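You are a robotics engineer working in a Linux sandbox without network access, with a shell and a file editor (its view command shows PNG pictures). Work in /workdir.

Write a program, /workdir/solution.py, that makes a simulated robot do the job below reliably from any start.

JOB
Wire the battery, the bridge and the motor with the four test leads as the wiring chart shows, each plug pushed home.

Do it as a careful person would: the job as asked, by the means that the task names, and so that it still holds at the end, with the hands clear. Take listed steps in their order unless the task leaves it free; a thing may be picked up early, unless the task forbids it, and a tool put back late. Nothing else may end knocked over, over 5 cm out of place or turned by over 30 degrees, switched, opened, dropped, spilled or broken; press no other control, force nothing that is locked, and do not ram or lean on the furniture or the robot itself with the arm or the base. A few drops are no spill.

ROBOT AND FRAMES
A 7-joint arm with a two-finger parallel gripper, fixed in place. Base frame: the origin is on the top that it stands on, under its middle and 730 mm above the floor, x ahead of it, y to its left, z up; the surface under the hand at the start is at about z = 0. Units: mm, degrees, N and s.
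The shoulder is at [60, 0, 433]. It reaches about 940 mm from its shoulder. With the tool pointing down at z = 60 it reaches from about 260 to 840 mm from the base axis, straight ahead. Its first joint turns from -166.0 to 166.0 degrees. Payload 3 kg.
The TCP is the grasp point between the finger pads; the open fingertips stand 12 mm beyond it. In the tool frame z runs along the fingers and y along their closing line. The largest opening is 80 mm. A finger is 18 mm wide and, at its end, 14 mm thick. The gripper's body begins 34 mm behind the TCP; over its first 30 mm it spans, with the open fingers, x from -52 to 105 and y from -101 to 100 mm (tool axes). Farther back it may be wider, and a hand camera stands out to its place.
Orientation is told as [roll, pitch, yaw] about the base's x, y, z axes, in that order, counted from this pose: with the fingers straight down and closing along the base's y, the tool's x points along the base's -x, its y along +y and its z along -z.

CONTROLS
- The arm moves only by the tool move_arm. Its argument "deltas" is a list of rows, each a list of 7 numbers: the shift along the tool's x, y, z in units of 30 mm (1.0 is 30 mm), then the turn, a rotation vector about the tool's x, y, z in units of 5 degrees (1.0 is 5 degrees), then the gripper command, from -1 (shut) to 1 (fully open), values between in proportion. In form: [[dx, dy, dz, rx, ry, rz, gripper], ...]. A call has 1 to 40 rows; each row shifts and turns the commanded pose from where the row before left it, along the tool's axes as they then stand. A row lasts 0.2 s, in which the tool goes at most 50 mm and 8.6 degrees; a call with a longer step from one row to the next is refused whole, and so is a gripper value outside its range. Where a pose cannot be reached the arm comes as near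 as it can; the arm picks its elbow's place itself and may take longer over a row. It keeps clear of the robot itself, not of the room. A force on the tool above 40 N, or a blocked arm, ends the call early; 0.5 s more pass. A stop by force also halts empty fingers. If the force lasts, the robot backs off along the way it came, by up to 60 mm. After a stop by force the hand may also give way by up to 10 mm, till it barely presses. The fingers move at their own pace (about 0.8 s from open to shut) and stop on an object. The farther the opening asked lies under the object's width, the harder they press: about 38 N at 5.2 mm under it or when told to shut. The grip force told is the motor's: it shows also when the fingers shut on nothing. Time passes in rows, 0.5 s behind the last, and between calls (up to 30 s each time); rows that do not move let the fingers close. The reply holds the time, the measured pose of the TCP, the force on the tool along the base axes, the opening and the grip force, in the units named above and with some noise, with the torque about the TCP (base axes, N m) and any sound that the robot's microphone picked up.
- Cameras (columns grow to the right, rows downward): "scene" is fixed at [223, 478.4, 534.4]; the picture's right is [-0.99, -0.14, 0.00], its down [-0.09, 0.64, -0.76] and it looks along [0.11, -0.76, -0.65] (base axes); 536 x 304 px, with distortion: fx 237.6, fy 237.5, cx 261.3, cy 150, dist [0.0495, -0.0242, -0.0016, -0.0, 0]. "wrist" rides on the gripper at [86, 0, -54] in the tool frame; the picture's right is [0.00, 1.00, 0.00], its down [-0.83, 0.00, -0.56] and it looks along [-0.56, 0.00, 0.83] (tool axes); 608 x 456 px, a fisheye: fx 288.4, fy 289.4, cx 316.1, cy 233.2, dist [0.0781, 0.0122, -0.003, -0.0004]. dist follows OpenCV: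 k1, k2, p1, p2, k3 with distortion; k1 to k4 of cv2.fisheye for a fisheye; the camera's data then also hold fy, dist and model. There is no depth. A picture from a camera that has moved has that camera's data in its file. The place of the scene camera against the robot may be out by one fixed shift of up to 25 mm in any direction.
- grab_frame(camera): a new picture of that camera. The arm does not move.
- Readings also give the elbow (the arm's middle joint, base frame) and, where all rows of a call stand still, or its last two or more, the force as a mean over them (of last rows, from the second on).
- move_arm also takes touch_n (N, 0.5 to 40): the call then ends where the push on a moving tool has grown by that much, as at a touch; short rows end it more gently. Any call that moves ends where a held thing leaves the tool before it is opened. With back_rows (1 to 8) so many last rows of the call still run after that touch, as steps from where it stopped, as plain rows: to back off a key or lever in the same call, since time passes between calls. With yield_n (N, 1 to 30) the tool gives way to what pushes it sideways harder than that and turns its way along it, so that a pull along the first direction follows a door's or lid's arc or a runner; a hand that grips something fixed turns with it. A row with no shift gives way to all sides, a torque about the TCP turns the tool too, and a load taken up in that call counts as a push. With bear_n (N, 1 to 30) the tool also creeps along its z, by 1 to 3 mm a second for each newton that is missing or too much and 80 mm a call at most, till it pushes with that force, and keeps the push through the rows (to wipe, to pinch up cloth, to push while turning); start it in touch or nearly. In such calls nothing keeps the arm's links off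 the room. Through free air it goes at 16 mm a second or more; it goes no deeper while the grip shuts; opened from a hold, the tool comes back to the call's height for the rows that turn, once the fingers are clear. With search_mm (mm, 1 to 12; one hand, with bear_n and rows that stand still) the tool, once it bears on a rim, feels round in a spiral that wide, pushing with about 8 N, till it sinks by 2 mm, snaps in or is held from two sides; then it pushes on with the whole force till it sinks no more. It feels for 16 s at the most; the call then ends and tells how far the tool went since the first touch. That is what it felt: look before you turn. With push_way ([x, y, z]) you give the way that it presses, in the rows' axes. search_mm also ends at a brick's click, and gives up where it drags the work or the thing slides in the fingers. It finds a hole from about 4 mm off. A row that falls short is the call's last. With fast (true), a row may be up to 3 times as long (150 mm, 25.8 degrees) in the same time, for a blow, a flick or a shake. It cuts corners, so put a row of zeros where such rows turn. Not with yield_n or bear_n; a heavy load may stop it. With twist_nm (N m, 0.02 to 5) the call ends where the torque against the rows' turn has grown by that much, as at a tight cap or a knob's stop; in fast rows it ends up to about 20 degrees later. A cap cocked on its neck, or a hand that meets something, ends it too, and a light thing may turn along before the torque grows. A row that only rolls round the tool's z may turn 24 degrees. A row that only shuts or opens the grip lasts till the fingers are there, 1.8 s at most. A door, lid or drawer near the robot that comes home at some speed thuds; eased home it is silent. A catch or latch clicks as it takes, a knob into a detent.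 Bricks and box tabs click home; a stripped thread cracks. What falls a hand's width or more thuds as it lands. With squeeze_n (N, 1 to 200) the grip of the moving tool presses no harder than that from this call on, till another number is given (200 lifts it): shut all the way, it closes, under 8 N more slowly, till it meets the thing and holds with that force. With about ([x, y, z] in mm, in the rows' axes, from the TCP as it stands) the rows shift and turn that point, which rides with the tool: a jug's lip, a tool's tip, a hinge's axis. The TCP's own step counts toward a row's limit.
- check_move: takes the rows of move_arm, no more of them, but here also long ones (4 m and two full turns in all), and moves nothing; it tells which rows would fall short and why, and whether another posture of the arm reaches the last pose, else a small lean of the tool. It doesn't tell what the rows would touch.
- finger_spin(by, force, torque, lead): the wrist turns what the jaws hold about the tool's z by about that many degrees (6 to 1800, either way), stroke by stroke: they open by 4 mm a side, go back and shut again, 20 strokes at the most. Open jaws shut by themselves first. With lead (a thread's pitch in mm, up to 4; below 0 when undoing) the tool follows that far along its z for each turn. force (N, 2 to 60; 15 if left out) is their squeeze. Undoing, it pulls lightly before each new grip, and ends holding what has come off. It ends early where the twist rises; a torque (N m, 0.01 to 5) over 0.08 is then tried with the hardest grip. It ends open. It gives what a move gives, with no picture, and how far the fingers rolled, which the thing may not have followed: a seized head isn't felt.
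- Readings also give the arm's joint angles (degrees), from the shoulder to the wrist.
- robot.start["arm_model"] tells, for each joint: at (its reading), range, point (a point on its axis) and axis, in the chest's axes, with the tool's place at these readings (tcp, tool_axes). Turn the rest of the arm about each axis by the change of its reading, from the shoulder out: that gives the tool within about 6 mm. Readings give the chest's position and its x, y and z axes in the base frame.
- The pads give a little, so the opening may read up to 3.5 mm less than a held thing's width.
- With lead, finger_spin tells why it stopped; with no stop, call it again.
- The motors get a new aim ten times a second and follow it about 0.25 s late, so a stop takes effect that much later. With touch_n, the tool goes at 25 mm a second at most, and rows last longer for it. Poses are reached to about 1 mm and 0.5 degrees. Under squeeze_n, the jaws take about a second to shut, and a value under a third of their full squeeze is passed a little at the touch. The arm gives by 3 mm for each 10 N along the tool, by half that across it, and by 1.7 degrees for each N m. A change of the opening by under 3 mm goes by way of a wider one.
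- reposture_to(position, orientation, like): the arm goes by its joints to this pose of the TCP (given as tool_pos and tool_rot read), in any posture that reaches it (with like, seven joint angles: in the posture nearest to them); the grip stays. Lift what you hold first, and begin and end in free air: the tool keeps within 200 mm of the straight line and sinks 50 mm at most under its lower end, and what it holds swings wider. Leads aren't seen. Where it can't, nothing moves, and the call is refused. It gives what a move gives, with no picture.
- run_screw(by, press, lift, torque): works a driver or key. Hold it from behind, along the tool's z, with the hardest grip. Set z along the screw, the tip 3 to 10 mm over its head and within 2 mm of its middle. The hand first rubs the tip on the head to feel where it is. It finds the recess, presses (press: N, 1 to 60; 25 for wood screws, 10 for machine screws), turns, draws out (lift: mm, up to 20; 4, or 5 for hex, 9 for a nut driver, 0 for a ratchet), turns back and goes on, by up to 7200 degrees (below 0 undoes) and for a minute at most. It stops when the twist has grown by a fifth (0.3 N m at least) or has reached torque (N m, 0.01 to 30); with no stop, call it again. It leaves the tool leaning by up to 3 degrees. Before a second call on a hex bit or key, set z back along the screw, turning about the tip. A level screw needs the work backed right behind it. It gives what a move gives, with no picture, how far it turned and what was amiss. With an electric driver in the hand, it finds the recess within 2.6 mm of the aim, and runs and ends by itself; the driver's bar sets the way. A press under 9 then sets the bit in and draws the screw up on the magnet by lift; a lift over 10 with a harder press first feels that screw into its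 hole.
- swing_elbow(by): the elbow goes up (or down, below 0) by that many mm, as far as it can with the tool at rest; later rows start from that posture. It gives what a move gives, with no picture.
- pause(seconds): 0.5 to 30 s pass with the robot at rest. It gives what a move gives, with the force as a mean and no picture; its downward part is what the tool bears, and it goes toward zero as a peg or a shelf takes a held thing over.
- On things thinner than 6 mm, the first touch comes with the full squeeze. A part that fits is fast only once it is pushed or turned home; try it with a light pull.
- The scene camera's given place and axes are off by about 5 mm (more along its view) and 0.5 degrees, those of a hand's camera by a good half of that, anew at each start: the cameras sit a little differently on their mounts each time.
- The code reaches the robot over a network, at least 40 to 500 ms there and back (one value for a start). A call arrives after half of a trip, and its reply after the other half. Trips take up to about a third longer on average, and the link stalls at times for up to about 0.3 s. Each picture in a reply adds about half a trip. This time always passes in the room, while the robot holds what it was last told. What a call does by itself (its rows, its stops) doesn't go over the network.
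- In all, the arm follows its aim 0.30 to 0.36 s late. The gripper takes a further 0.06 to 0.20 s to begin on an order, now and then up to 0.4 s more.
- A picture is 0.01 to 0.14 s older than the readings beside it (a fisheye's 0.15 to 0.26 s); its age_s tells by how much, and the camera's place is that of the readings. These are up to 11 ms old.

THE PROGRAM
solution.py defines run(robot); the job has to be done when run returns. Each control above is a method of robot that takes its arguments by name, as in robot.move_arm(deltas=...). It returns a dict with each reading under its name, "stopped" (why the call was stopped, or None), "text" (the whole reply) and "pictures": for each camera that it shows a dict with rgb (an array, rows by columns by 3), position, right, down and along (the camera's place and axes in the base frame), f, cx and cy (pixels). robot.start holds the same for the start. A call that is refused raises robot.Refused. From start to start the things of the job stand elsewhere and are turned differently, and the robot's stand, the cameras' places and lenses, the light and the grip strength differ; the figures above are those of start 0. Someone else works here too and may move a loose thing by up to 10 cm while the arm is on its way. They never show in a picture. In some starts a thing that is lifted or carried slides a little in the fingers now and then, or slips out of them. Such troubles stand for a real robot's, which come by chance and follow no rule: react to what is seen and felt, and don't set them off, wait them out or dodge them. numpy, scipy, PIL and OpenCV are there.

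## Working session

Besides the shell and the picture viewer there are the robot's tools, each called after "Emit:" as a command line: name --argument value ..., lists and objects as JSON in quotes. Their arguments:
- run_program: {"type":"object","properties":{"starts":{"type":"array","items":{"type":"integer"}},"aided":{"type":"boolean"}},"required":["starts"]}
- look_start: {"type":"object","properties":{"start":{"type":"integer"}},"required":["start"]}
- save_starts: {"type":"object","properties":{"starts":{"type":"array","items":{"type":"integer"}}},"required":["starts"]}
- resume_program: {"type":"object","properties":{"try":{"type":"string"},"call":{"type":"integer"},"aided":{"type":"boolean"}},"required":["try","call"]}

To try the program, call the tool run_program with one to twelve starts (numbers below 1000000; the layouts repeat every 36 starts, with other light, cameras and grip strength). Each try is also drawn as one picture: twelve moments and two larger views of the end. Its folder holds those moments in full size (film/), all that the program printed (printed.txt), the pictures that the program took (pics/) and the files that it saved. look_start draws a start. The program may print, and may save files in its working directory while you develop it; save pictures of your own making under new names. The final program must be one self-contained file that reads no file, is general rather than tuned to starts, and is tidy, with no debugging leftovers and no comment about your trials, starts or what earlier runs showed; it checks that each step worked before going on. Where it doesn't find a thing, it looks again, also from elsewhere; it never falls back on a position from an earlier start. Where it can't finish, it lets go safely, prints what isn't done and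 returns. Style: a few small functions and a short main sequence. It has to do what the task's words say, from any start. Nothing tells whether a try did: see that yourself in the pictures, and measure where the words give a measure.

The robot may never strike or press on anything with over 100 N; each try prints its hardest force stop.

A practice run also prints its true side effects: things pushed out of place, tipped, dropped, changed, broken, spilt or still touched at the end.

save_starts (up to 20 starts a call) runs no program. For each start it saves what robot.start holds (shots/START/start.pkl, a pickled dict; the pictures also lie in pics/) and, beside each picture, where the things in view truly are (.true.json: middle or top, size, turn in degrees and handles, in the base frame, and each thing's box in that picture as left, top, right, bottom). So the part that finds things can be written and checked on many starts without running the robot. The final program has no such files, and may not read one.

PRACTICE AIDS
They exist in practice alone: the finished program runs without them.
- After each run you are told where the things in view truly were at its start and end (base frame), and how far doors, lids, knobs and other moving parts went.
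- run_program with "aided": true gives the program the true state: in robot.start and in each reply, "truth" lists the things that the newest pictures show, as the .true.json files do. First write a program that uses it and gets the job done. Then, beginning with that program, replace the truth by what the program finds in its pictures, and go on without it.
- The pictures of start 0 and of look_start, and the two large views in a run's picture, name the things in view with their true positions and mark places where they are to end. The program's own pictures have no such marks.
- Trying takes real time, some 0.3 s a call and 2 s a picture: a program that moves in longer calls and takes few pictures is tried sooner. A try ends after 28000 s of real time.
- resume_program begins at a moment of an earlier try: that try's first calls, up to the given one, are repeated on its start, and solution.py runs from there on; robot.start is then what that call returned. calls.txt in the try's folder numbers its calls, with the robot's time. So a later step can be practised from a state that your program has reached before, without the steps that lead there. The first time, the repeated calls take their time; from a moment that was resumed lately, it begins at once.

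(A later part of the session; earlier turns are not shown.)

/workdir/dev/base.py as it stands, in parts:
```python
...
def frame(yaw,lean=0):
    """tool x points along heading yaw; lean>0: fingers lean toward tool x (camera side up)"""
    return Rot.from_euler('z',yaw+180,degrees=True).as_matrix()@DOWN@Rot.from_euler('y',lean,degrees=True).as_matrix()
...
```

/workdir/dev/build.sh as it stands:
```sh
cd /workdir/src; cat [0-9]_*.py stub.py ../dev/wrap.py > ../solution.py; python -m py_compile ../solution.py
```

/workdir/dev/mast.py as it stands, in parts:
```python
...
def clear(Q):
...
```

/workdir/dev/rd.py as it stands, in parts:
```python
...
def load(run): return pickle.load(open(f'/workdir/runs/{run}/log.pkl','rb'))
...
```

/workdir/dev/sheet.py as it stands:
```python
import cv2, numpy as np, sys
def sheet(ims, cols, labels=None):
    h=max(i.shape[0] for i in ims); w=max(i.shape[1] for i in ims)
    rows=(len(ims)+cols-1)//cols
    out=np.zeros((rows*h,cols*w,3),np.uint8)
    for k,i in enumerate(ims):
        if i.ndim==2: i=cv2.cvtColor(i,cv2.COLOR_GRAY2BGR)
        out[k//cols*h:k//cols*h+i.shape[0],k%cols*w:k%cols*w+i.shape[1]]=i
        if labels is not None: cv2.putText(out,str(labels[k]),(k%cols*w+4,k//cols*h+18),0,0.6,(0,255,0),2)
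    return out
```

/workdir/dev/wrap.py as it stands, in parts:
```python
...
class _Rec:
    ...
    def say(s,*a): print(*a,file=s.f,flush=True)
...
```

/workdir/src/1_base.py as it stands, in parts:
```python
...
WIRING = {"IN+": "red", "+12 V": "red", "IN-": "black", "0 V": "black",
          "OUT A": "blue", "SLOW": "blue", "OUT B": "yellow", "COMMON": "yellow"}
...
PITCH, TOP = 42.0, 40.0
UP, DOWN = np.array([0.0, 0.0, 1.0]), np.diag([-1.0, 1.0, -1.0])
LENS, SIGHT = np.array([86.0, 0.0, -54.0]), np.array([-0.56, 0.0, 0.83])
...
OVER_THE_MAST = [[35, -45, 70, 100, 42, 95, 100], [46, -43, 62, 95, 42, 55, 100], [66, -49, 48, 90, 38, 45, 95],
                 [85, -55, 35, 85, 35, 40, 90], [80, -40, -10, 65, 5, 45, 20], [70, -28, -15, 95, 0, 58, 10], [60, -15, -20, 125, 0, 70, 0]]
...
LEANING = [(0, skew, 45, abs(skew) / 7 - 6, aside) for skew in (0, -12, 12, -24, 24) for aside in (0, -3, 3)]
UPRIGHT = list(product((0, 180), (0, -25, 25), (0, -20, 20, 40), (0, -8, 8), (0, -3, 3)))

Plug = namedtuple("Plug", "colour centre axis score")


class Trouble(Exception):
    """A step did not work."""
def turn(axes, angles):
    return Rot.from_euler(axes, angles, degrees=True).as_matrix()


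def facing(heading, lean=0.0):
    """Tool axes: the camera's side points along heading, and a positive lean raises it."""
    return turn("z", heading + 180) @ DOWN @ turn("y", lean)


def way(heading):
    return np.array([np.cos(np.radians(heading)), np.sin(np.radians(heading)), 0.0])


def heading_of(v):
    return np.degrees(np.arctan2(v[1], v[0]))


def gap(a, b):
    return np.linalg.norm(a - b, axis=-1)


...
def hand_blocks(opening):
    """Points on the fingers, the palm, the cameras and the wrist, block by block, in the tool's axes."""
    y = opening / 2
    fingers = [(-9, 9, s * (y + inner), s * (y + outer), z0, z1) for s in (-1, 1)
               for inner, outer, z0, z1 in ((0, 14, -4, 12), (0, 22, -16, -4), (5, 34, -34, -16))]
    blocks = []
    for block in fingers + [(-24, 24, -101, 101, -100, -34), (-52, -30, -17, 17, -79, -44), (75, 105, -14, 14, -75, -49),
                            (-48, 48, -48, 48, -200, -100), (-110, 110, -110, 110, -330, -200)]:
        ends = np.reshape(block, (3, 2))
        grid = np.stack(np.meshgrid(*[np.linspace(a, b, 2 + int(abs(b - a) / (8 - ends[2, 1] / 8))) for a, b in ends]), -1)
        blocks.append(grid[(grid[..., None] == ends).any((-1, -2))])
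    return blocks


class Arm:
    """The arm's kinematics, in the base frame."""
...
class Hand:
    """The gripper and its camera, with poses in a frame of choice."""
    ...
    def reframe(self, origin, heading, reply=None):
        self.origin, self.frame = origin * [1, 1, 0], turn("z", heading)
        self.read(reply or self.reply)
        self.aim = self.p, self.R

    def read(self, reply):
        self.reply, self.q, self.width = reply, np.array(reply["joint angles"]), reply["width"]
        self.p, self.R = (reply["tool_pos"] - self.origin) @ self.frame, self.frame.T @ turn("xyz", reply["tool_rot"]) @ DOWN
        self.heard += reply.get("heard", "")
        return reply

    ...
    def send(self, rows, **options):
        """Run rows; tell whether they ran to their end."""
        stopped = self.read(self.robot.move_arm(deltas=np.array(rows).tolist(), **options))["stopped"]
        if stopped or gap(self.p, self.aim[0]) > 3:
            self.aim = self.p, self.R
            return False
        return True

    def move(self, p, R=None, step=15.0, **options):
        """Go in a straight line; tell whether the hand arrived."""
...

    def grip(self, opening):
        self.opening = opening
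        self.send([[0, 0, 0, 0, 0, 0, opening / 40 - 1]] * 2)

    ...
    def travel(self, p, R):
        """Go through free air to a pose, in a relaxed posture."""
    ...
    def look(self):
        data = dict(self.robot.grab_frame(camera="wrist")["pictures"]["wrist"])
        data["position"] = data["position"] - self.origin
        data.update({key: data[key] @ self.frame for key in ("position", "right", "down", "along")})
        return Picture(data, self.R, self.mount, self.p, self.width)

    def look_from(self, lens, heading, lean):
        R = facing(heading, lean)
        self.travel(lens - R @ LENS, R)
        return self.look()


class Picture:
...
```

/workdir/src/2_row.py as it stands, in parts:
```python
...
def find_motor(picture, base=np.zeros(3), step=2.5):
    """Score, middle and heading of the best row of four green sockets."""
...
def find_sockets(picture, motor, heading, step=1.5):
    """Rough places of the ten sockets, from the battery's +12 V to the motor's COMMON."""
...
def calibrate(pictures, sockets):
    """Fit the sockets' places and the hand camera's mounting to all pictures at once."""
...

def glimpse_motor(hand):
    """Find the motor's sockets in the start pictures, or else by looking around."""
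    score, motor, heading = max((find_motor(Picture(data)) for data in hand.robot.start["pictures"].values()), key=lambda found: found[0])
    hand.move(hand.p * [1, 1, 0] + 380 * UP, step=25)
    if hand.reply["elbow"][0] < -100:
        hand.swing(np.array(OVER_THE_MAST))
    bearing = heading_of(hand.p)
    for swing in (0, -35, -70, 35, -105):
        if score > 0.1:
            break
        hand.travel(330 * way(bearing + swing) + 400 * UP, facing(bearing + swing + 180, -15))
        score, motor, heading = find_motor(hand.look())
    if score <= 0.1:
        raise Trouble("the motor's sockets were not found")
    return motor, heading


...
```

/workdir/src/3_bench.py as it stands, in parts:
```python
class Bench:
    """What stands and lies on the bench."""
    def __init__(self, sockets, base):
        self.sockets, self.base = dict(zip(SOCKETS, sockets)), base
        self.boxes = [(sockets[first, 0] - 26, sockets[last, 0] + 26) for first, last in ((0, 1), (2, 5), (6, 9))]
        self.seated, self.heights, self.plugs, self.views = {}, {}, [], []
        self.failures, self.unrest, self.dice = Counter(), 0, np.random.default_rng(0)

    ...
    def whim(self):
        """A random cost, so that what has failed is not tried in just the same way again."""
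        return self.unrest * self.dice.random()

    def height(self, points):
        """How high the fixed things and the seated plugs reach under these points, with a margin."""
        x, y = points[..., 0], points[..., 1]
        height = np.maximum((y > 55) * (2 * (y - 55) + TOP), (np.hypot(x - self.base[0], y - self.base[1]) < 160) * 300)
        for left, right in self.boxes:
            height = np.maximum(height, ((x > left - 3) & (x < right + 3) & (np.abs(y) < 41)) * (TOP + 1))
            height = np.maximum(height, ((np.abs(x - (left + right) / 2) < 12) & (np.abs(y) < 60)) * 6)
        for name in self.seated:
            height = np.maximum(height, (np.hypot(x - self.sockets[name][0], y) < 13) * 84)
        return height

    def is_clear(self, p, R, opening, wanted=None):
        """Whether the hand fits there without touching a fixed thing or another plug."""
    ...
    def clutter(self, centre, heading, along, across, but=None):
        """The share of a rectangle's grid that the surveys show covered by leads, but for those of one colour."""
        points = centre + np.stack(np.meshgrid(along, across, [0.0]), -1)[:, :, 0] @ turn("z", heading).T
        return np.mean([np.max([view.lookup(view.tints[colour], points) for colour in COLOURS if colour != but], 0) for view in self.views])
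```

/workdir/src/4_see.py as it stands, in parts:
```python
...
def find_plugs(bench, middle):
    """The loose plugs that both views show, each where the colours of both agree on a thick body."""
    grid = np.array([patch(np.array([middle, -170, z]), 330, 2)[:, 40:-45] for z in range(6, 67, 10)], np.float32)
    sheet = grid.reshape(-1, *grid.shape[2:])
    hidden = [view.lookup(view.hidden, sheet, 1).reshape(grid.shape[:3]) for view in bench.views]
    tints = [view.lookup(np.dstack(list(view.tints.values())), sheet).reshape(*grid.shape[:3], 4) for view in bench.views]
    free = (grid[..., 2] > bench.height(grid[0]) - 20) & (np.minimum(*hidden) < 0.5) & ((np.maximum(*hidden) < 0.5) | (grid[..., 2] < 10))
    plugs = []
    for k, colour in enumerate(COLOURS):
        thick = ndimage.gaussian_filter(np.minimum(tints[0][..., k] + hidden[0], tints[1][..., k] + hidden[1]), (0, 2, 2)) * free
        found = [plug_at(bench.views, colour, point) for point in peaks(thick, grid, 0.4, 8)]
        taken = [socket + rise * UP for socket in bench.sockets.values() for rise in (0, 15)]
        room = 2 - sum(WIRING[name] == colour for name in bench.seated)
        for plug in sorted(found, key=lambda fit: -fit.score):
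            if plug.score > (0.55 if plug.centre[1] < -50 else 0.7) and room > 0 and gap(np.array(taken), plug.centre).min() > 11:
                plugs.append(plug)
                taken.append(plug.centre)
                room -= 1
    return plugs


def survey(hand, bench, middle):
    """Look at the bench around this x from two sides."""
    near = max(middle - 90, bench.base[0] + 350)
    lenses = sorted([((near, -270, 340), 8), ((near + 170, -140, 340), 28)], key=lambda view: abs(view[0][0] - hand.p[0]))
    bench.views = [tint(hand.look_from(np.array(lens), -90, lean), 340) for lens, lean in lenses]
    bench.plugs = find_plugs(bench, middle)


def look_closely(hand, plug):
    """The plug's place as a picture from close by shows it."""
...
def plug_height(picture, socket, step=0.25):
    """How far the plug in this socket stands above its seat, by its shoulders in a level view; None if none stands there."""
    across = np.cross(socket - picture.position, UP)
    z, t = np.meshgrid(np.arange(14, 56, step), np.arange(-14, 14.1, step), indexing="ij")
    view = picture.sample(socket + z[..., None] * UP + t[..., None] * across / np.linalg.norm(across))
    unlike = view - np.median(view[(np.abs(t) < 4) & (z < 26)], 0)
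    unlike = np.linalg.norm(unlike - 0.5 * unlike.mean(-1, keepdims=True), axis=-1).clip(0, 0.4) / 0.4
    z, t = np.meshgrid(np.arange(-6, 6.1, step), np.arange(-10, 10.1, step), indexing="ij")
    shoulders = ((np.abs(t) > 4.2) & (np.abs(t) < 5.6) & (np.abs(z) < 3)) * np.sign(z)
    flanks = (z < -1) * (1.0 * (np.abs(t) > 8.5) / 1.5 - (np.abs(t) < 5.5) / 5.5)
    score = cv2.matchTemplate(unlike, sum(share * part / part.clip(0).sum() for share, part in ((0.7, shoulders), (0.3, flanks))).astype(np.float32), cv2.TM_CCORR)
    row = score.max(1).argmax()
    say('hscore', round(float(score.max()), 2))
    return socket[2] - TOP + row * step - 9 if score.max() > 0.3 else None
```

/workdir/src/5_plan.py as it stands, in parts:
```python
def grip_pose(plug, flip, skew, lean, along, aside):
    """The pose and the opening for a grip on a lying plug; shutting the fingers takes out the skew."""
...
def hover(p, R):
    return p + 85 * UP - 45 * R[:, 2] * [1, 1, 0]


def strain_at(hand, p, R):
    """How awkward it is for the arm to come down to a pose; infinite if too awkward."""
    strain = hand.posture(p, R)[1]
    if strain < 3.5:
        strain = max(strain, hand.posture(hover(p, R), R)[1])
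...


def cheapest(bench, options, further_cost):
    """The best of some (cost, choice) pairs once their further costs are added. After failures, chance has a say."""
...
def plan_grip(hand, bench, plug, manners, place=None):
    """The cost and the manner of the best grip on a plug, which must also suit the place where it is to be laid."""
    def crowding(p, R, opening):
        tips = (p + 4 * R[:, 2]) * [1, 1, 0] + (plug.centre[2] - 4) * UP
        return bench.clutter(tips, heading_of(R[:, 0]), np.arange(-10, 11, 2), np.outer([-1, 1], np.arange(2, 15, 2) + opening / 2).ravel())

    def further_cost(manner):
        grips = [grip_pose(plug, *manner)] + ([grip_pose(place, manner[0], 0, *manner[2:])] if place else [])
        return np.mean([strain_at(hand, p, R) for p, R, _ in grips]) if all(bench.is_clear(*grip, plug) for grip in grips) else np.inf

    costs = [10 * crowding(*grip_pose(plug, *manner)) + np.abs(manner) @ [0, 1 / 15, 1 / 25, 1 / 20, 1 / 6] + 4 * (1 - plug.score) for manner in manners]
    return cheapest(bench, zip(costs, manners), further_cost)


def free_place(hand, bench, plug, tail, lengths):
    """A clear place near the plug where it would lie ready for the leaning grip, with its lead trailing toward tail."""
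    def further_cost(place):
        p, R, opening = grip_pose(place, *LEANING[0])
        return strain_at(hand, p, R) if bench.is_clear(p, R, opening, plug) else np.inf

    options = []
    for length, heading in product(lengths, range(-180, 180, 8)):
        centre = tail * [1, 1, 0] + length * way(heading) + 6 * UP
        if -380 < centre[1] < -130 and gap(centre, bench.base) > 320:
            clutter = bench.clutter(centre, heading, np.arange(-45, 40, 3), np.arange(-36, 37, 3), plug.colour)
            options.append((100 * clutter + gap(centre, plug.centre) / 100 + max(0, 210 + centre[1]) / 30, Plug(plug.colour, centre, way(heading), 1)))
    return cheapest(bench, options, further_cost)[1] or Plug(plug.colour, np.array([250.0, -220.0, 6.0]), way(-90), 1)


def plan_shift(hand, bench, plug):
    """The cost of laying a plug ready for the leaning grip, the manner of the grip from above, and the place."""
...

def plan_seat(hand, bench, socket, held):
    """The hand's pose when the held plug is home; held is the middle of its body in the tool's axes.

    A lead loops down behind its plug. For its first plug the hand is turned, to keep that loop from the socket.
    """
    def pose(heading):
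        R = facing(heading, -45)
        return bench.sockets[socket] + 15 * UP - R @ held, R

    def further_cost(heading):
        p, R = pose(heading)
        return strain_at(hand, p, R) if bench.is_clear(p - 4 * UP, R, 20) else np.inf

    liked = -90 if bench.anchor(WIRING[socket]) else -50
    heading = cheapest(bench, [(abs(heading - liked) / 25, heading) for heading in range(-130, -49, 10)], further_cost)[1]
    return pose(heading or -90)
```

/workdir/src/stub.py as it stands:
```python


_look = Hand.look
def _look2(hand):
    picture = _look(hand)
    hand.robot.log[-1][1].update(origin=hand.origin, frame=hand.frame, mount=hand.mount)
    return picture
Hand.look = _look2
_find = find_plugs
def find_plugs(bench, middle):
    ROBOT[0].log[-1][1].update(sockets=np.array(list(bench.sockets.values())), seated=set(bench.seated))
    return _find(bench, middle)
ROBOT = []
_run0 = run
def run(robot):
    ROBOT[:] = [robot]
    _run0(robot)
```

View /workdir/dev/a.png

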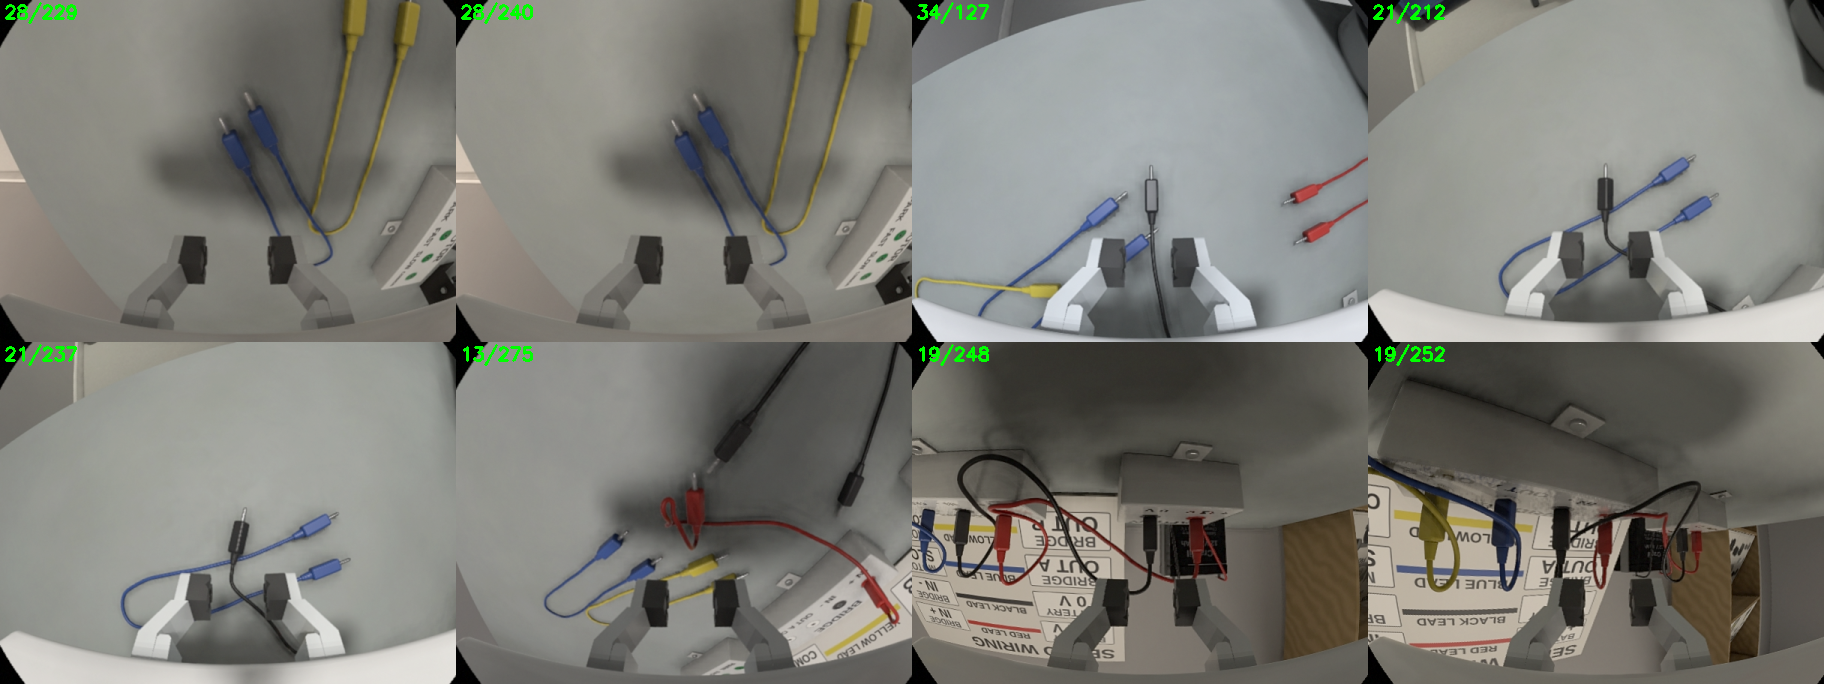

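```bash
cd /workdir; mkdir -p dev/v15; cp src/*.py dev/v15/; rm -f src/x1.py; python - <<'E'
import re
def sub(f,a,b,n=1):
    s=open(f).read(); assert s.count(a)>=1,(f,a); open(f,'w').write(s.replace(a,b) if n==0 else s.replace(a,b,n))
B='src/1_base.py'
sub(B,'''UPRIGHT = list(product((0, 180), (0, -25, 25), (0, -20, 20, 40), (0, -8, 8), (0, -3, 3)))
''','''UPRIGHT = list(product((0, 180), (0, -25, 25), (0, -20, 20, 40), (0, -8, 8), (0, -3, 3)))
# The middle of a plug in the leaning grip, in the tool's axes.
HELD = np.array([-1.4, 0.0, 12.7])
# Aims for a plug that sits askew in the fingers: tilt of the hand, and its shift backward and sideways.
POKES = [(-2, 0, 0), (-5, 1.5, 0), (4, 0, 0), (-2, 0, 0), (-5, 5, 0), (9, 0, 0), (0, 0, 3), (0, 0, -3), (-5, 9, 0)]
''')
sub(B,'''    def grip(self, opening):''','''    def follow(self, points, **options):
        """Go through points that lie close together, without turning."""
        steps = np.diff([self.aim[0], *points], axis=0) @ self.aim[1] / 30
        self.aim = points[-1], self.aim[1]
        return self.send([[*step, 0, 0, 0, self.opening / 40 - 1] for step in steps], **options)

    def grip(self, opening):''')
sub(B,'(-110, 110, -110, 110, -330, -200)]:','(-110, 110, -60, 60, -330, -200), (-60, 60, -110, 110, -330, -200)]:')
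C='src/3_bench.py'
sub(C,'< 160) * 300','< 125) * 300')
sub(C,'''        self.seated, self.heights, self.plugs, self.views = {}, {}, [], []
''','''        self.seated, self.heights, self.checked = {}, {}, set()
        self.plugs, self.views, self.tried = [], [], []
''')
S='src/4_see.py'
sub(S,'[:, 40:-45]','[:, 52:-45]')
sub(S,'''            if plug.score > (0.55 if plug.centre[1] < -50 else 0.7) and room > 0 and gap(np.array(taken), plug.centre).min() > 11:''',
'''            if plug.score > (0.55 if -380 < plug.centre[1] < -50 else 0.7) and room > 0 and gap(np.array(taken), plug.centre).min() > 11:''')
sub(S,"level view; None if none stands there.","level view; infinite if none is seen.")
sub(S,"if score.max() > 0.3 else None","if score.max() > 0.3 else np.inf")
P='src/5_plan.py'
sub(P,'''    costs = [10 * crowding(*grip_pose(plug, *manner)) + np.abs(manner) @ [0, 1 / 15, 1 / 25, 1 / 20, 1 / 6] + 4 * (1 - plug.score) for manner in manners]
''','''    doubt = 4 * (1 - plug.score) + 2.5 * sum(other.colour == plug.colour and gap(other.centre, plug.centre) < 10 for other in bench.tried)
    costs = [doubt + 10 * crowding(*grip_pose(plug, *manner)) + np.abs(manner) @ [0, 1 / 15, 1 / 25, 1 / 20, 1 / 6] for manner in manners]
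''')
sub(P,'''            clutter = bench.clutter(centre, heading, np.arange(-45, 40, 3), np.arange(-36, 37, 3), plug.colour)
''','''            clutter = sum(bench.clutter(centre, heading, np.arange(-size - 8, size, 3), np.arange(-size, size, 3), plug.colour) for size in (38, 62))
''')
sub(P,'-380 < centre[1] < -130','-350 < centre[1] < -130')
s=open(P).read(); s=s[:s.index('def plan_seat')]+'''def plan_seat(hand, bench, socket, held):
    """The hand's pose when the held plug is home; held is the middle of its body in the tool's axes."""
    def pose(heading):
        R = facing(heading, -45)
        return bench.sockets[socket] + 15 * UP - R @ held, R

    def further_cost(heading):
        p, R = pose(heading)
        return strain_at(hand, p, R) if bench.is_clear(p - 4 * UP, R, 22) else np.inf

    return pose(cheapest(bench, [(abs(heading + 90) / 25, heading) for heading in range(-130, -49, 10)], further_cost)[1] or -90)


def plan_descent(bench, socket, p, R):
    """Where to come down beside a socket, so that the held plug's lead trails away from it."""
    anchor = bench.anchor(WIRING[socket])
    side = np.sign(bench.sockets[anchor][0] - p[0]) if anchor else 1
    places = [p + [side * x, 11, 0] for x in (36, 24, 12)]
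    return next((place for place in places if bench.is_clear(place + 12 * UP, R, 20)), places[-1])
'''
open(P,'w').write(s)
R='src/2_row.py'
s=open(R).read(); s=s[:s.index('def glimpse_motor')]+'''def glimpse_motor(hand, pictures):
    """Find the motor's sockets in these pictures, or else by looking around."""
    score, motor, heading = max([(0, None, None)] + [find_motor(Picture(data)) for data in pictures], key=lambda found: found[0])
    hand.reframe(np.zeros(3), 0)
    hand.move(hand.p * [1, 1, 0] + 380 * UP, step=25)
    if hand.reply["elbow"][0] < -100:
        hand.swing(np.array(OVER_THE_MAST))
    bearing = heading_of(hand.p)
    for swing in (0, -35, -70, 35, -105):
        with suppress(Trouble):
            if score <= 0.1:
                hand.travel(330 * way(bearing + swing) + 400 * UP, facing(bearing + swing + 180, -15))
                score, motor, heading = find_motor(hand.look())
    if score <= 0.1:
        raise Trouble("the motor's sockets were not found")
    return motor, heading


def measure_bench(hand, shift):
    """Measure the sockets, calibrate the hand camera on them and take the bench's frame."""
    pictures = []
    for x, y, heading, lean, distance in ((-240, -60, -90, 15, 350), (-300, -40, 0, 0, 260), (-240, 0, -90, -20, 230),
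                                          (-240, -100, -90, 34, 230), (-180, -40, 180, 0, 260)):
        pictures.append(hand.look_from([x + shift, y, TOP] - facing(heading, lean) @ SIGHT * distance, heading, lean))
    _, motor, heading = find_motor(pictures[0], base=-hand.origin @ hand.frame)
    if motor is None:
        raise Trouble("the motor's sockets were not found again")
    hand.mount, sockets = calibrate(pictures, find_sockets(pictures[0], motor, heading))
    sockets = sockets @ hand.frame.T + hand.origin
    hand.reframe(sockets[0], heading_of(sockets[-1] - sockets[0]))
    return Bench((sockets - hand.origin) @ hand.frame, -hand.origin @ hand.frame)


def find_bench(hand):
    """The bench, looked for from other places if need be; None if it is not found."""
    for pictures, shift in ((hand.robot.start["pictures"].values(), 0), ([], 30), ([], -30)):
        with suppress(Trouble):
            hand.reframe(*glimpse_motor(hand, pictures))
            return measure_bench(hand, shift)
    return None


'''
open(R,'w').write(s)
E
cat > src/6_act.py <<'E'


def check_hold(hand):
    if hand.width < 8:
        raise Trouble("the plug is not in the fingers")


def take(hand, bench, plug, manner):
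    """Look at a lying plug from close by and grip it; if a lead gets between the fingers, grip a little higher."""
    bench.tried.append(plug)
    p, R, opening = grip_pose(plug, *manner)
    hand.travel(hover(p, R), R)
    hand.grip(opening)
    p, R, _ = grip_pose(look_closely(hand, plug), *manner)
    if not hand.move(p + 25 * UP, R) or (not hand.move(p, step=2.5, touch_n=5) and hand.p[2] > p[2] + 3.5):
        raise Trouble("something is in the fingers' way")
    hand.grip(0)
    if hand.width > 13:
        say('wide', hand.width)
        hand.grip(opening)
        hand.move(p + 4 * UP)
        hand.grip(0)
    if not 8 < hand.width < 13:
        raise Trouble("the fingers did not close on the plug")
    hand.look()  # dbg


def lift(hand, height):
    hand.move(hand.aim[0] * [1, 1, 0] + height * UP, step=20)
    check_hold(hand)


def lay_down(hand, place, manner):
    """Bring the held plug down pin first, so that its lead trails behind it, and let go."""
    p, R, _ = grip_pose(place, manner[0], 0, *manner[2:])
    hand.travel(hover(p, R), R)
    hand.move(p - 25 * place.axis + 50 * UP)
    hand.move(p - 8 * place.axis + 14 * UP)
    hand.move(p + UP, step=2.5, touch_n=4)
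    hand.grip(26)
    hand.move(hover(p, R))


def lay_out(hand, bench, socket, p, R):
    """Lift the whole lead by the held plug, and let its other end down in the open in front of the socket."""
    front = Plug(WIRING[socket], bench.sockets[socket] - [0, 250, 0], way(-90), 1)
    place = free_place(hand, bench, front, bench.sockets[socket], [250])
    above = (place.centre + 80 * place.axis) * [1, 1, 0]
    say('lay out', place.centre.round(), round(heading_of(R[:, 0])))
    lift(hand, 220)
    hand.travel(above + 400 * UP, R)
    hand.move(above + 300 * UP)
    hand.move(hover(p, R))


def brush(hand, p, R, start, side):
    """Feel for the box's top and skim the pin around the socket, to brush leads aside. Return p at the height that was felt."""
    angles = np.radians(start - np.arange(0, 451, 15))
    ring = p + 11 * np.c_[side * np.cos(angles), np.sin(angles), 0 * angles]
    hand.move(ring[0] + 24 * UP, R, step=4, touch_n=8)
    hand.look()  # dbg
    hand.move(ring[0] + 8 * UP, step=1.2, touch_n=4)
    felt = (hand.p[2] - p[2] - 15) * UP
    check_hold(hand)
    ok = hand.follow(ring + felt + 16.3 * UP, touch_n=8)
    say('brush', round(felt[2], 1), '' if ok else 'stopped')
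    return p + felt.clip(-3, 4)


def poke(hand, p, R, tilt, back, aside):
    """Push the held plug down once; tell whether it went in."""
    aim = p - back * way(heading_of(R[:, 0])) + aside * R[:, 1]
    hand.move(aim + 21 * UP, R @ turn("y", tilt), step=2.5, touch_n=15)
    aim -= ((hand.p - hand.aim[0]) * [1, 1, 0]).clip(-1.5, 1.5)
    if tilt == -2: hand.look()  # dbg
    hand.heard = ""
    hand.move(aim + 19 * UP)
    hand.move(aim - 12 * UP, step=1.2, touch_n=20)
    say('push', tilt, back, aside, round(hand.p[2] - p[2], 1), hand.heard)
    entered = hand.p[2] < p[2] + 7
    if entered and "snap" not in hand.heard:
        hand.move(hand.aim[0] - 20 * UP, step=1.2, touch_n=28)
        say('harder', round(hand.p[2] - p[2], 1), hand.heard)
    check_hold(hand)
    if not entered:
        hand.move(aim + 24 * UP)
    return entered


def viewpoint(p, R):
    return p + 70 * way(heading_of(R[:, 0])) + 35 * UP


def push_home(hand, bench, socket, p, R):
    """From just above the box, push the held plug into its socket, let go and draw back to the viewpoint."""
    side = -1 if hand.p[0] < p[0] else 1
    for n, aim in enumerate(POKES):
        if n % 3 == 0:
            home = brush(hand, p, R, 90 + 40 * n + 100 * bench.whim(), side)
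        if poke(hand, home, R, *aim):
            break
    else:
        raise Trouble("the plug did not go in")
    hand.grip(22)
    bench.seated[socket] = p, R
    hand.move(viewpoint(p, R), R, step=8)


def plug_in(hand, bench, socket, held):
    """Carry the held plug to its socket and push it home."""
    p, R = plan_seat(hand, bench, socket, held)
    beside = plan_descent(bench, socket, p, R)
    if bench.anchor(WIRING[socket]):
        lift(hand, 130)
    else:
        lay_out(hand, bench, socket, beside, R)
    hand.travel(hover(beside, R), R)
    hand.move(beside + 60 * UP)
    hand.move(beside + 24 * UP, step=5, touch_n=10)
    check_hold(hand)
    push_home(hand, bench, socket, p, R)


def revisit(hand, p, R):
    if gap(hand.p, viewpoint(p, R)) > 5:
        hand.move(hover(*hand.aim) if hand.p[2] < 140 else hand.aim[0])
        hand.travel(hover(viewpoint(p, R), R), R)
    hand.move(viewpoint(p, R), R)


def unplug(hand, bench, socket):
    """Draw a plug just out of its socket; return the pose at which it would be home."""
    del bench.seated[socket]
    p, R = bench.seated[socket] = plan_seat(hand, bench, socket, HELD)
    bench.checked.discard(socket)
    revisit(hand, p, R)
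    hand.grip(24)
    if not hand.move(p + UP, step=3, touch_n=8):
        hand.move(viewpoint(p, R), step=8)
        raise Trouble(f"the plug in {socket} cannot be reached")
    hand.grip(0)
    if hand.width > 8:
        hand.move(p + 28 * UP, step=3)
        check_hold(hand)
    del bench.seated[socket]
    check_hold(hand)
    return p, R


def inspect(hand, bench, socket):
    """See that a plug stands as low as the others, in more views if in doubt. One that does not is put in anew."""
    p, R = bench.seated[socket]
    usual, margin = np.median([*bench.heights.values(), 0]), 1.2 + 1 / (1 + len(bench.heights))
    revisit(hand, p, R)
    heights = []
    for aside in (0, -18, 18, -36, 36):
        if aside:
            hand.move(viewpoint(p, R) + aside * R[:, 1], step=8)
        heights.append(plug_height(hand.look(), bench.sockets[socket]))
        height = np.median([h for h in heights if abs(h - usual) < 5] or [np.inf])
        if height < usual + margin - (aside == 0) * 0.4:
            break
    say('height', socket, np.round(heights, 1), round(usual, 1))
    if height < usual + margin:
        bench.heights[socket] = height
        bench.checked.add(socket)
        hand.move(hover(*hand.aim))
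    else:
        say('TROUBLE high')
        bench.failures[socket] += 1
        push_home(hand, bench, socket, *unplug(hand, bench, socket))


def work_on(hand, bench, socket):
    """Look at the bench and take the next step for this socket: plug a plug in, lay one ready, or lay its lead out anew."""
    colour, anchor = WIRING[socket], bench.anchor(WIRING[socket])
    survey(hand, bench, (170 if colour in ("red", "black") else 330) + 60 * (bench.whim() - bench.whim()))
    say('plugs', *[f"{t.colour[:3]}{np.round(t.centre).astype(int)}{heading_of(t.axis):.0f}/{t.score:.2f}" for t in bench.plugs])
    plugs, nothing = [plug for plug in bench.plugs if plug.colour == colour], (np.inf, None, None, None)
    flat = [plug for plug in plugs if plug.centre[2] < 8.5 and abs(plug.axis[2]) < 0.12]
    cost, manner, plug, *_ = min([nothing] + [(*plan_grip(hand, bench, plug, LEANING), plug) for plug in flat], key=lambda plan: plan[0])
    if cost < 8:
        say('pick', plug.centre.round(), round(heading_of(plug.axis)), manner[1], manner[4], round(cost, 1))
        take(hand, bench, plug, manner)
        return plug_in(hand, bench, socket, (8 * way(heading_of(hand.R[:, 0])) + (plug.centre[2] - hand.p[2]) * UP) @ hand.R)
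    cost, manner, place, plug = min([nothing] + [(*plan_shift(hand, bench, plug), plug) for plug in plugs], key=lambda plan: plan[0])
    if cost < (14 if anchor else np.inf):
        say('shift', np.round(plug.centre), round(heading_of(plug.axis)), '->', place.centre.round(), round(heading_of(place.axis)), manner, round(cost, 1))
        take(hand, bench, plug, manner)
        lift(hand, 90)
        return lay_down(hand, place, manner)
    if not anchor or not bench.failures[socket]:
        raise Trouble(f"no loose {colour} plug was found within reach")
    say('rescue')
    unplug(hand, bench, anchor)
    return plug_in(hand, bench, anchor, HELD)


def let_go(hand, bench, socket):
    """Lay a plug that is still held on the bench, and raise the open hand."""
    if hand.opening == 0 and hand.width > 8 and hand.p[2] > 30:
        hand.move(hand.p * [1, 1, 0] + max(130, hand.p[2]) * UP)
        tail = bench.sockets[bench.anchor(WIRING[socket]) or socket]
        try:
            lay_down(hand, free_place(hand, bench, Plug(WIRING[socket], hand.p, UP, 1), tail, range(200, 281, 20)), LEANING[0])
        except Trouble:
            hand.move(hand.p * [1, 1, 0] + 16 * UP, step=4, touch_n=4)
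    hand.grip(30)
    hand.move(hand.p * [1, 1, 0] + max(150, hand.p[2]) * UP)


def wire_up(hand, bench):
    """Go on until each socket has been seen to hold its plug, or too much has failed."""
    bench.checked.clear()
    for _ in range(70):
        todo = [name for name in WIRING if name not in bench.checked]
        if not todo or sum(bench.failures.values()) > 16:
            return
        socket = min(todo, key=lambda name: bench.failures[name] // 5)
        bench.unrest = min(bench.failures[socket], 2)
        if socket not in bench.seated or socket in bench.heights: say('==', socket)  # dbg
        try:
            (inspect if socket in bench.seated else work_on)(hand, bench, socket)
        except (Trouble, hand.robot.Refused):
            import sys; say('TROUBLE', sys.exc_info()[1])  # dbg
            bench.failures[socket] += 1
            let_go(hand, bench, socket)


def run(robot):
    hand = Hand(robot)
    bench = find_bench(hand)
    if bench is None:
        print("Not done: the sockets were not found, so no lead is plugged in.")
        return
    wire_up(hand, bench)
    if len(bench.checked) == len(WIRING):
        wire_up(hand, bench)
    hand.move(hand.p * [1, 1, 0] + max(220, hand.p[2]) * UP)
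    hand.grip(80)
    hand.look_from(np.array([260, -160, 380]), -90, 10)  # dbg
    for socket, colour in WIRING.items():
        if socket not in bench.checked:
            print(f"Not done: no {colour} plug was seen to be home in {socket}.")
E
sh dev/build.sh; cat dev/tp.py | head -30; cat dev/lay.py | head -30
```

```text
from rd import *
import time
np.set_printoptions(suppress=True,linewidth=200,precision=1)
def surveys(run):
    P=shots(run)
    for a,b in zip(P,P[1:]):
        if 'sockets' in b.k:
            S=b.k['sockets']; bench=Bench(S,-b.k['origin']@b.k['frame']); bench.seated=dict.fromkeys(b.k["seated"])
            bench.views=[tint(a,340),tint(b,340)]
            yield bench,(a.position[0]+b.position[0])/2
def draw(v,plugs):
    im=bgr(v).copy()
    for p in plugs:
        u=v.project(np.array([p.centre,p.centre+p.axis*40])); cv2.line(im,tuple(u[0].round().astype(int).tolist()),tuple(u[1].round().astype(int).tolist()),(0,255,0),1); cv2.putText(im,f'{p.colour[:3]}{p.score:.2f}',tuple((u[0]+5).astype(int).tolist()),0,.35,(255,255,255))
    return im
def tintim(v):
    t=v.tints; return (255*(t['red'][...,None]*[0,0,1]+t['blue'][...,None]*[1,.3,0]+t['yellow'][...,None]*[0,1,1]+t['black'][...,None]*[1,1,1]+v.hidden[...,None]*.3).clip(0,1)).astype(np.uint8)
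def compare(bench,plugs,mid,quiet=False):
    T=[]
    for v in bench.views:
        for t in v.true:
            if all(gap(t.centre,o.centre)>3 for o in T): T.append(t)
    out=[]; used=set()
    for t in T:
        if t.score<20 and abs(t.centre[2]-54)<4: continue
        c=[p for p in plugs if p.colour==t.colour and gap(p.centre,t.centre)<15]
        if not c:
            if abs(t.centre[0]-mid)<250: out.append(f'MISS {t.colour} {t.centre} tilt{t.score}')
            continue
        p=min(c,key=lambda p:gap(p.centre,t.centre)); used.add(id(p)); d=(heading_of(p.axis)-heading_of(t.axis)+180)%360-180
from rd import *
import json
np.set_printoptions(suppress=True,linewidth=200,precision=0)
out={}
for s in range(36):
    st=pickle.load(open(f'../shots/{s}/start.pkl','rb'))
    score,motor,h=max((find_motor(Picture(d)) for d in st['pictures'].values()),key=lambda f:f[0])
    if score<0.1: print(s,'-'); continue
    F=turn('z',h); o=motor*[1,1,0]-471*way(h)
    T={}
    for f in('scene','wrist'):
        for t in json.load(open(f'../shots/{s}/pics/000_{f}.true.json'))['things']:
            if 'plug' in t['name']: T[tuple(t['centre'])]=(t['name'].split()[0],(np.array(t['centre'])-o)@F,(t['yaw']+90-h+180)%360-180)
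    base=-o@F; out[s]=(o,h,list(T.values()))
    print(s,base[:2].round().astype(int),round(h),*[f"{c[:3]}:"+'/'.join(f'{p[0]:.0f},{p[1]:.0f}' for cc,p,a in T.values() if cc==c)+'@'+str([round(a) for cc,p,a in T.values() if cc==c][:1]) for c in COLOURS])
pickle.dump(out,open('lay.pkl','wb'))
```

```bash
cd /workdir; python - <<'E'
f='src/6_act.py'; s=open(f).read()
s=s.replace('''        hand.move(hover(*hand.aim) if hand.p[2] < 140 else hand.aim[0])
''','')
s=s.replace('''    if height < usual + margin:
        bench.heights[socket] = height
        bench.checked.add(socket)
        hand.move(hover(*hand.aim))
''','''    hand.move(hover(*hand.aim))
    if height < usual + margin:
        bench.heights[socket] = height
        bench.checked.add(socket)
''')
open(f,'w').write(s)
E
sh dev/build.sh; cd dev; cat > r2.py <<'E'
from rd import *
lay=pickle.load(open('lay.pkl','rb'))
X=np.array([0,42,168,210,252,294,408,450,492,534.])
class F(Hand):
    def __init__(s,st,o,h): s.arm=Arm(st); s.origin,s.frame=o,turn('z',h)
for s,(o,h,T) in lay.items():
    st=pickle.load(open(f'../shots/{s}/start.pkl','rb')); hand=F(st,o,h)
    bench=Bench(np.c_[X,0*X,0*X+40],-o@hand.frame); bench.clutter=lambda *a:0
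    bench.plugs=[Plug(c,p*[1,1,0]+6*UP,way(a),1) for c,p,a in T]; out=[]
    for p in bench.plugs:
        if gap(p.centre,bench.base)<380 or gap(p.centre,bench.base)>680:
            out.append(f'{p.colour[:3]}{gap(p.centre,bench.base):.0f}:{plan_grip(hand,bench,p,LEANING)[0]:.0f}/{plan_shift(hand,bench,p)[0]:.0f}')
    if out: print(s,*out)
E
timeout 500 python r2.py
```

```text
0 red360:4/1
2 bla367:6/2
7 red335:5/2 red355:4/1
9 bla377:5/2
14 red365:6/2 red348:6/2
18 red364:6/2 bla366:7/4
23 yel689:inf/2
26 blu693:inf/1 blu707:inf/1
30 red342:5/2 red364:4/2
34 red320:inf/3 red338:6/2
```

Emit:
run_program --starts '[34,28,21,26]' --aided true

```text
start 34: the program ran to its end; ended at 4771 s after 1996 calls; force stops 3, the hardest at 40 N; side effects: none; picture: runs/016_start34/film.png
truly, at the start (base frame, mm): red test lead middle [155.0, -164.0, 2.0]; red test plug middle [143.0, -286.0, 6.0], turned -176.0 degrees; red test plug middle [185.0, -283.0, 6.0], turned -176.0 degrees; black test lead middle [218.0, -273.0, 2.0]; black test plug middle [208.0, -396.0, 6.0], turned -170.0 degrees; black test plug middle [249.0, -389.0, 6.0], turned -170.0 degrees; blue test lead middle [182.0, -579.0, 2.0]; blue test plug middle [110.0, -481.0, 6.0], turned 27.0 degrees; blue test plug middle [147.0, -462.0, 6.0], turned 25.0 degrees; yellow test lead middle [181.0, -673.0, 4.0]; yellow test plug middle [172.0, -551.0, 6.0], turned -7.0 degrees; yellow test plug middle [216.0, -555.0, 6.0], turned -3.0 degrees
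truly, at the end (base frame, mm): red test lead middle [301.0, -329.0, 50.0]; red test plug middle [333.0, -222.0, 53.0], turned 22.0 degrees; red test plug middle [333.0, -390.0, 54.0], turned 81.0 degrees; black test lead middle [271.0, -416.0, 36.0]; black test plug middle [282.0, -398.0, 10.0], turned -150.0 degrees; black test plug middle [333.0, -432.0, 56.0], turned 111.0 degrees; blue test lead middle [182.0, -579.0, 2.0]; blue test plug middle [110.0, -481.0, 6.0], turned 27.0 degrees; blue test plug middle [142.0, -465.0, 6.0], turned 31.0 degrees; yellow test lead middle [181.0, -673.0, 4.0]; yellow test plug middle [172.0, -551.0, 6.0], turned -7.0 degrees; yellow test plug middle [216.0, -555.0, 6.0], turned -3.0 degrees; wiring chart middle [524.0, -455.0, 133.0], turned -91.0 degrees
Not done: no black plug was seen to be home in IN-.
Not done: no black plug was seen to be home in 0 V.
Not done: no blue plug was seen to be home in OUT A.
Not done: no blue plug was seen to be home in SLOW.
Not done: no yellow plug was seen to be home in OUT B.
Not done: no yellow plug was seen to be home in COMMON.

start 28: the program ran to its end; ended at 915 s after 468 calls; force stops 0; side effects: none; picture: runs/016_start28/film.png
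truly, at the start (base frame, mm): red test lead middle [96.0, 376.0, 2.0]; red test plug middle [218.0, 384.0, 6.0], turned -76.0 degrees; red test plug middle [208.0, 425.0, 6.0], turned -76.0 degrees; black test lead middle [-26.0, 324.0, 2.0]; black test plug middle [24.0, 436.0, 6.0], turned -19.0 degrees; black test plug middle [-16.0, 446.0, 6.0], turned -14.0 degrees; blue test lead middle [334.0, 633.0, 3.0]; blue test plug middle [313.0, 518.0, 6.0], turned 160.0 degrees; blue test plug middle [286.0, 518.0, 6.0], turned 163.0 degrees; yellow test lead middle [257.0, 601.0, 2.0]; yellow test plug middle [188.0, 500.0, 6.0], turned 136.0 degrees; yellow test plug middle [158.0, 529.0, 6.0], turned 135.0 degrees; wiring chart middle [-73.0, 723.0, 133.0], turned 44.0 degrees
truly, at the end (base frame, mm): red test lead middle [-24.0, 482.0, 56.0]; red test plug middle [-114.0, 428.0, 53.0], turned 143.0 degrees; red test plug middle [5.0, 547.0, 53.0], turned -135.0 degrees; black test lead middle [5.0, 552.0, 71.0]; black test plug middle [35.0, 576.0, 53.0], turned -125.0 degrees; black test plug middle [-84.0, 457.0, 53.0], turned 55.0 degrees; blue test lead middle [114.0, 700.0, 85.0]; blue test plug middle [64.0, 606.0, 55.0], turned -124.0 degrees; blue test plug middle [234.0, 776.0, 53.0], turned 45.0 degrees; yellow test lead middle [132.0, 740.0, 80.0]; yellow test plug middle [94.0, 636.0, 53.0], turned -125.0 degrees; yellow test plug middle [263.0, 806.0, 53.0], turned 46.0 degrees; wiring chart middle [-73.0, 723.0, 133.0], turned 44.0 degrees

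start 21: the program ran to its end; ended at 1091 s after 521 calls; force stops 1, the hardest at 40 N; side effects: none; picture: runs/016_start21/film.png
truly, at the start (base frame, mm): red test lead middle [338.0, -197.0, 2.0]; red test plug middle [428.0, -280.0, 6.0], turned -125.0 degrees; red test plug middle [452.0, -245.0, 6.0], turned -126.0 degrees; black test lead middle [254.0, -123.0, 3.0]; black test plug middle [346.0, -205.0, 6.0], turned -122.0 degrees; black test plug middle [368.0, -168.0, 6.0], turned -120.0 degrees; blue test lead middle [422.0, -373.0, 2.0]; blue test plug middle [325.0, -299.0, 6.0], turned 43.0 degrees; blue test plug middle [356.0, -271.0, 6.0], turned 43.0 degrees; yellow test lead middle [601.0, -458.0, 2.0]; yellow test plug middle [513.0, -372.0, 6.0], turned 36.0 degrees; yellow test plug middle [547.0, -348.0, 6.0], turned 36.0 degrees; wiring chart middle [601.0, -26.0, 133.0], turned -46.0 degrees
truly, at the end (base frame, mm): red test lead middle [366.0, -48.0, 52.0]; red test plug middle [441.0, -111.0, 53.0], turned 135.0 degrees; red test plug middle [322.0, 8.0, 56.0], turned -15.0 degrees; black test lead middle [437.0, -95.0, 70.0]; black test plug middle [470.0, -141.0, 53.0], turned 145.0 degrees; black test plug middle [351.0, -22.0, 53.0], turned -5.0 degrees; blue test lead middle [601.0, -222.0, 68.0]; blue test plug middle [669.0, -340.0, 53.0], turned -44.0 degrees; blue test plug middle [500.0, -170.0, 53.0], turned 145.0 degrees; yellow test lead middle [632.0, -239.0, 81.0]; yellow test plug middle [530.0, -200.0, 53.0], turned 145.0 degrees; yellow test plug middle [700.0, -370.0, 53.0], turned -34.0 degrees; wiring chart middle [601.0, -26.0, 133.0], turned -46.0 degrees
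Not done: no red plug was seen to be home in +12 V.

start 26: the program ran to its end; ended at 1557 s after 772 calls; force stops 0; side effects: none; picture: runs/016_start26/film.png
truly, at the start (base frame, mm): red test lead middle [343.0, 227.0, 2.0]; red test plug middle [461.0, 194.0, 6.0], turned -95.0 degrees; red test plug middle [465.0, 236.0, 6.0], turned -96.0 degrees; black test lead middle [241.0, 278.0, 2.0]; black test plug middle [363.0, 269.0, 6.0], turned -84.0 degrees; black test plug middle [358.0, 311.0, 6.0], turned -84.0 degrees; blue test lead middle [775.0, 249.0, 2.0]; blue test plug middle [655.0, 227.0, 6.0], turned 91.0 degrees; blue test plug middle [654.0, 269.0, 6.0], turned 91.0 degrees; yellow test lead middle [662.0, 248.0, 3.0]; yellow test plug middle [545.0, 219.0, 6.0], turned 94.0 degrees; yellow test plug middle [542.0, 261.0, 6.0], turned 94.0 degrees
truly, at the end (base frame, mm): red test lead middle [327.0, 356.0, 53.0]; red test plug middle [390.0, 383.0, 53.0], turned 179.0 degrees; red test plug middle [222.0, 383.0, 53.0], turned -81.0 degrees; black test lead middle [363.0, 399.0, 78.0]; black test plug middle [432.0, 383.0, 53.0], turned -171.0 degrees; black test plug middle [264.0, 383.0, 53.0], turned 10.0 degrees; blue test lead middle [559.0, 397.0, 68.0]; blue test plug middle [474.0, 383.0, 54.0], turned -179.0 degrees; blue test plug middle [714.0, 383.0, 53.0], turned 1.0 degrees; yellow test lead middle [603.0, 375.0, 73.0]; yellow test plug middle [756.0, 383.0, 53.0], turned 11.0 degrees; yellow test plug middle [516.0, 384.0, 54.0], turned -138.0 degrees; wiring chart middle [532.0, 571.0, 133.0], turned 2.0 degrees
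```

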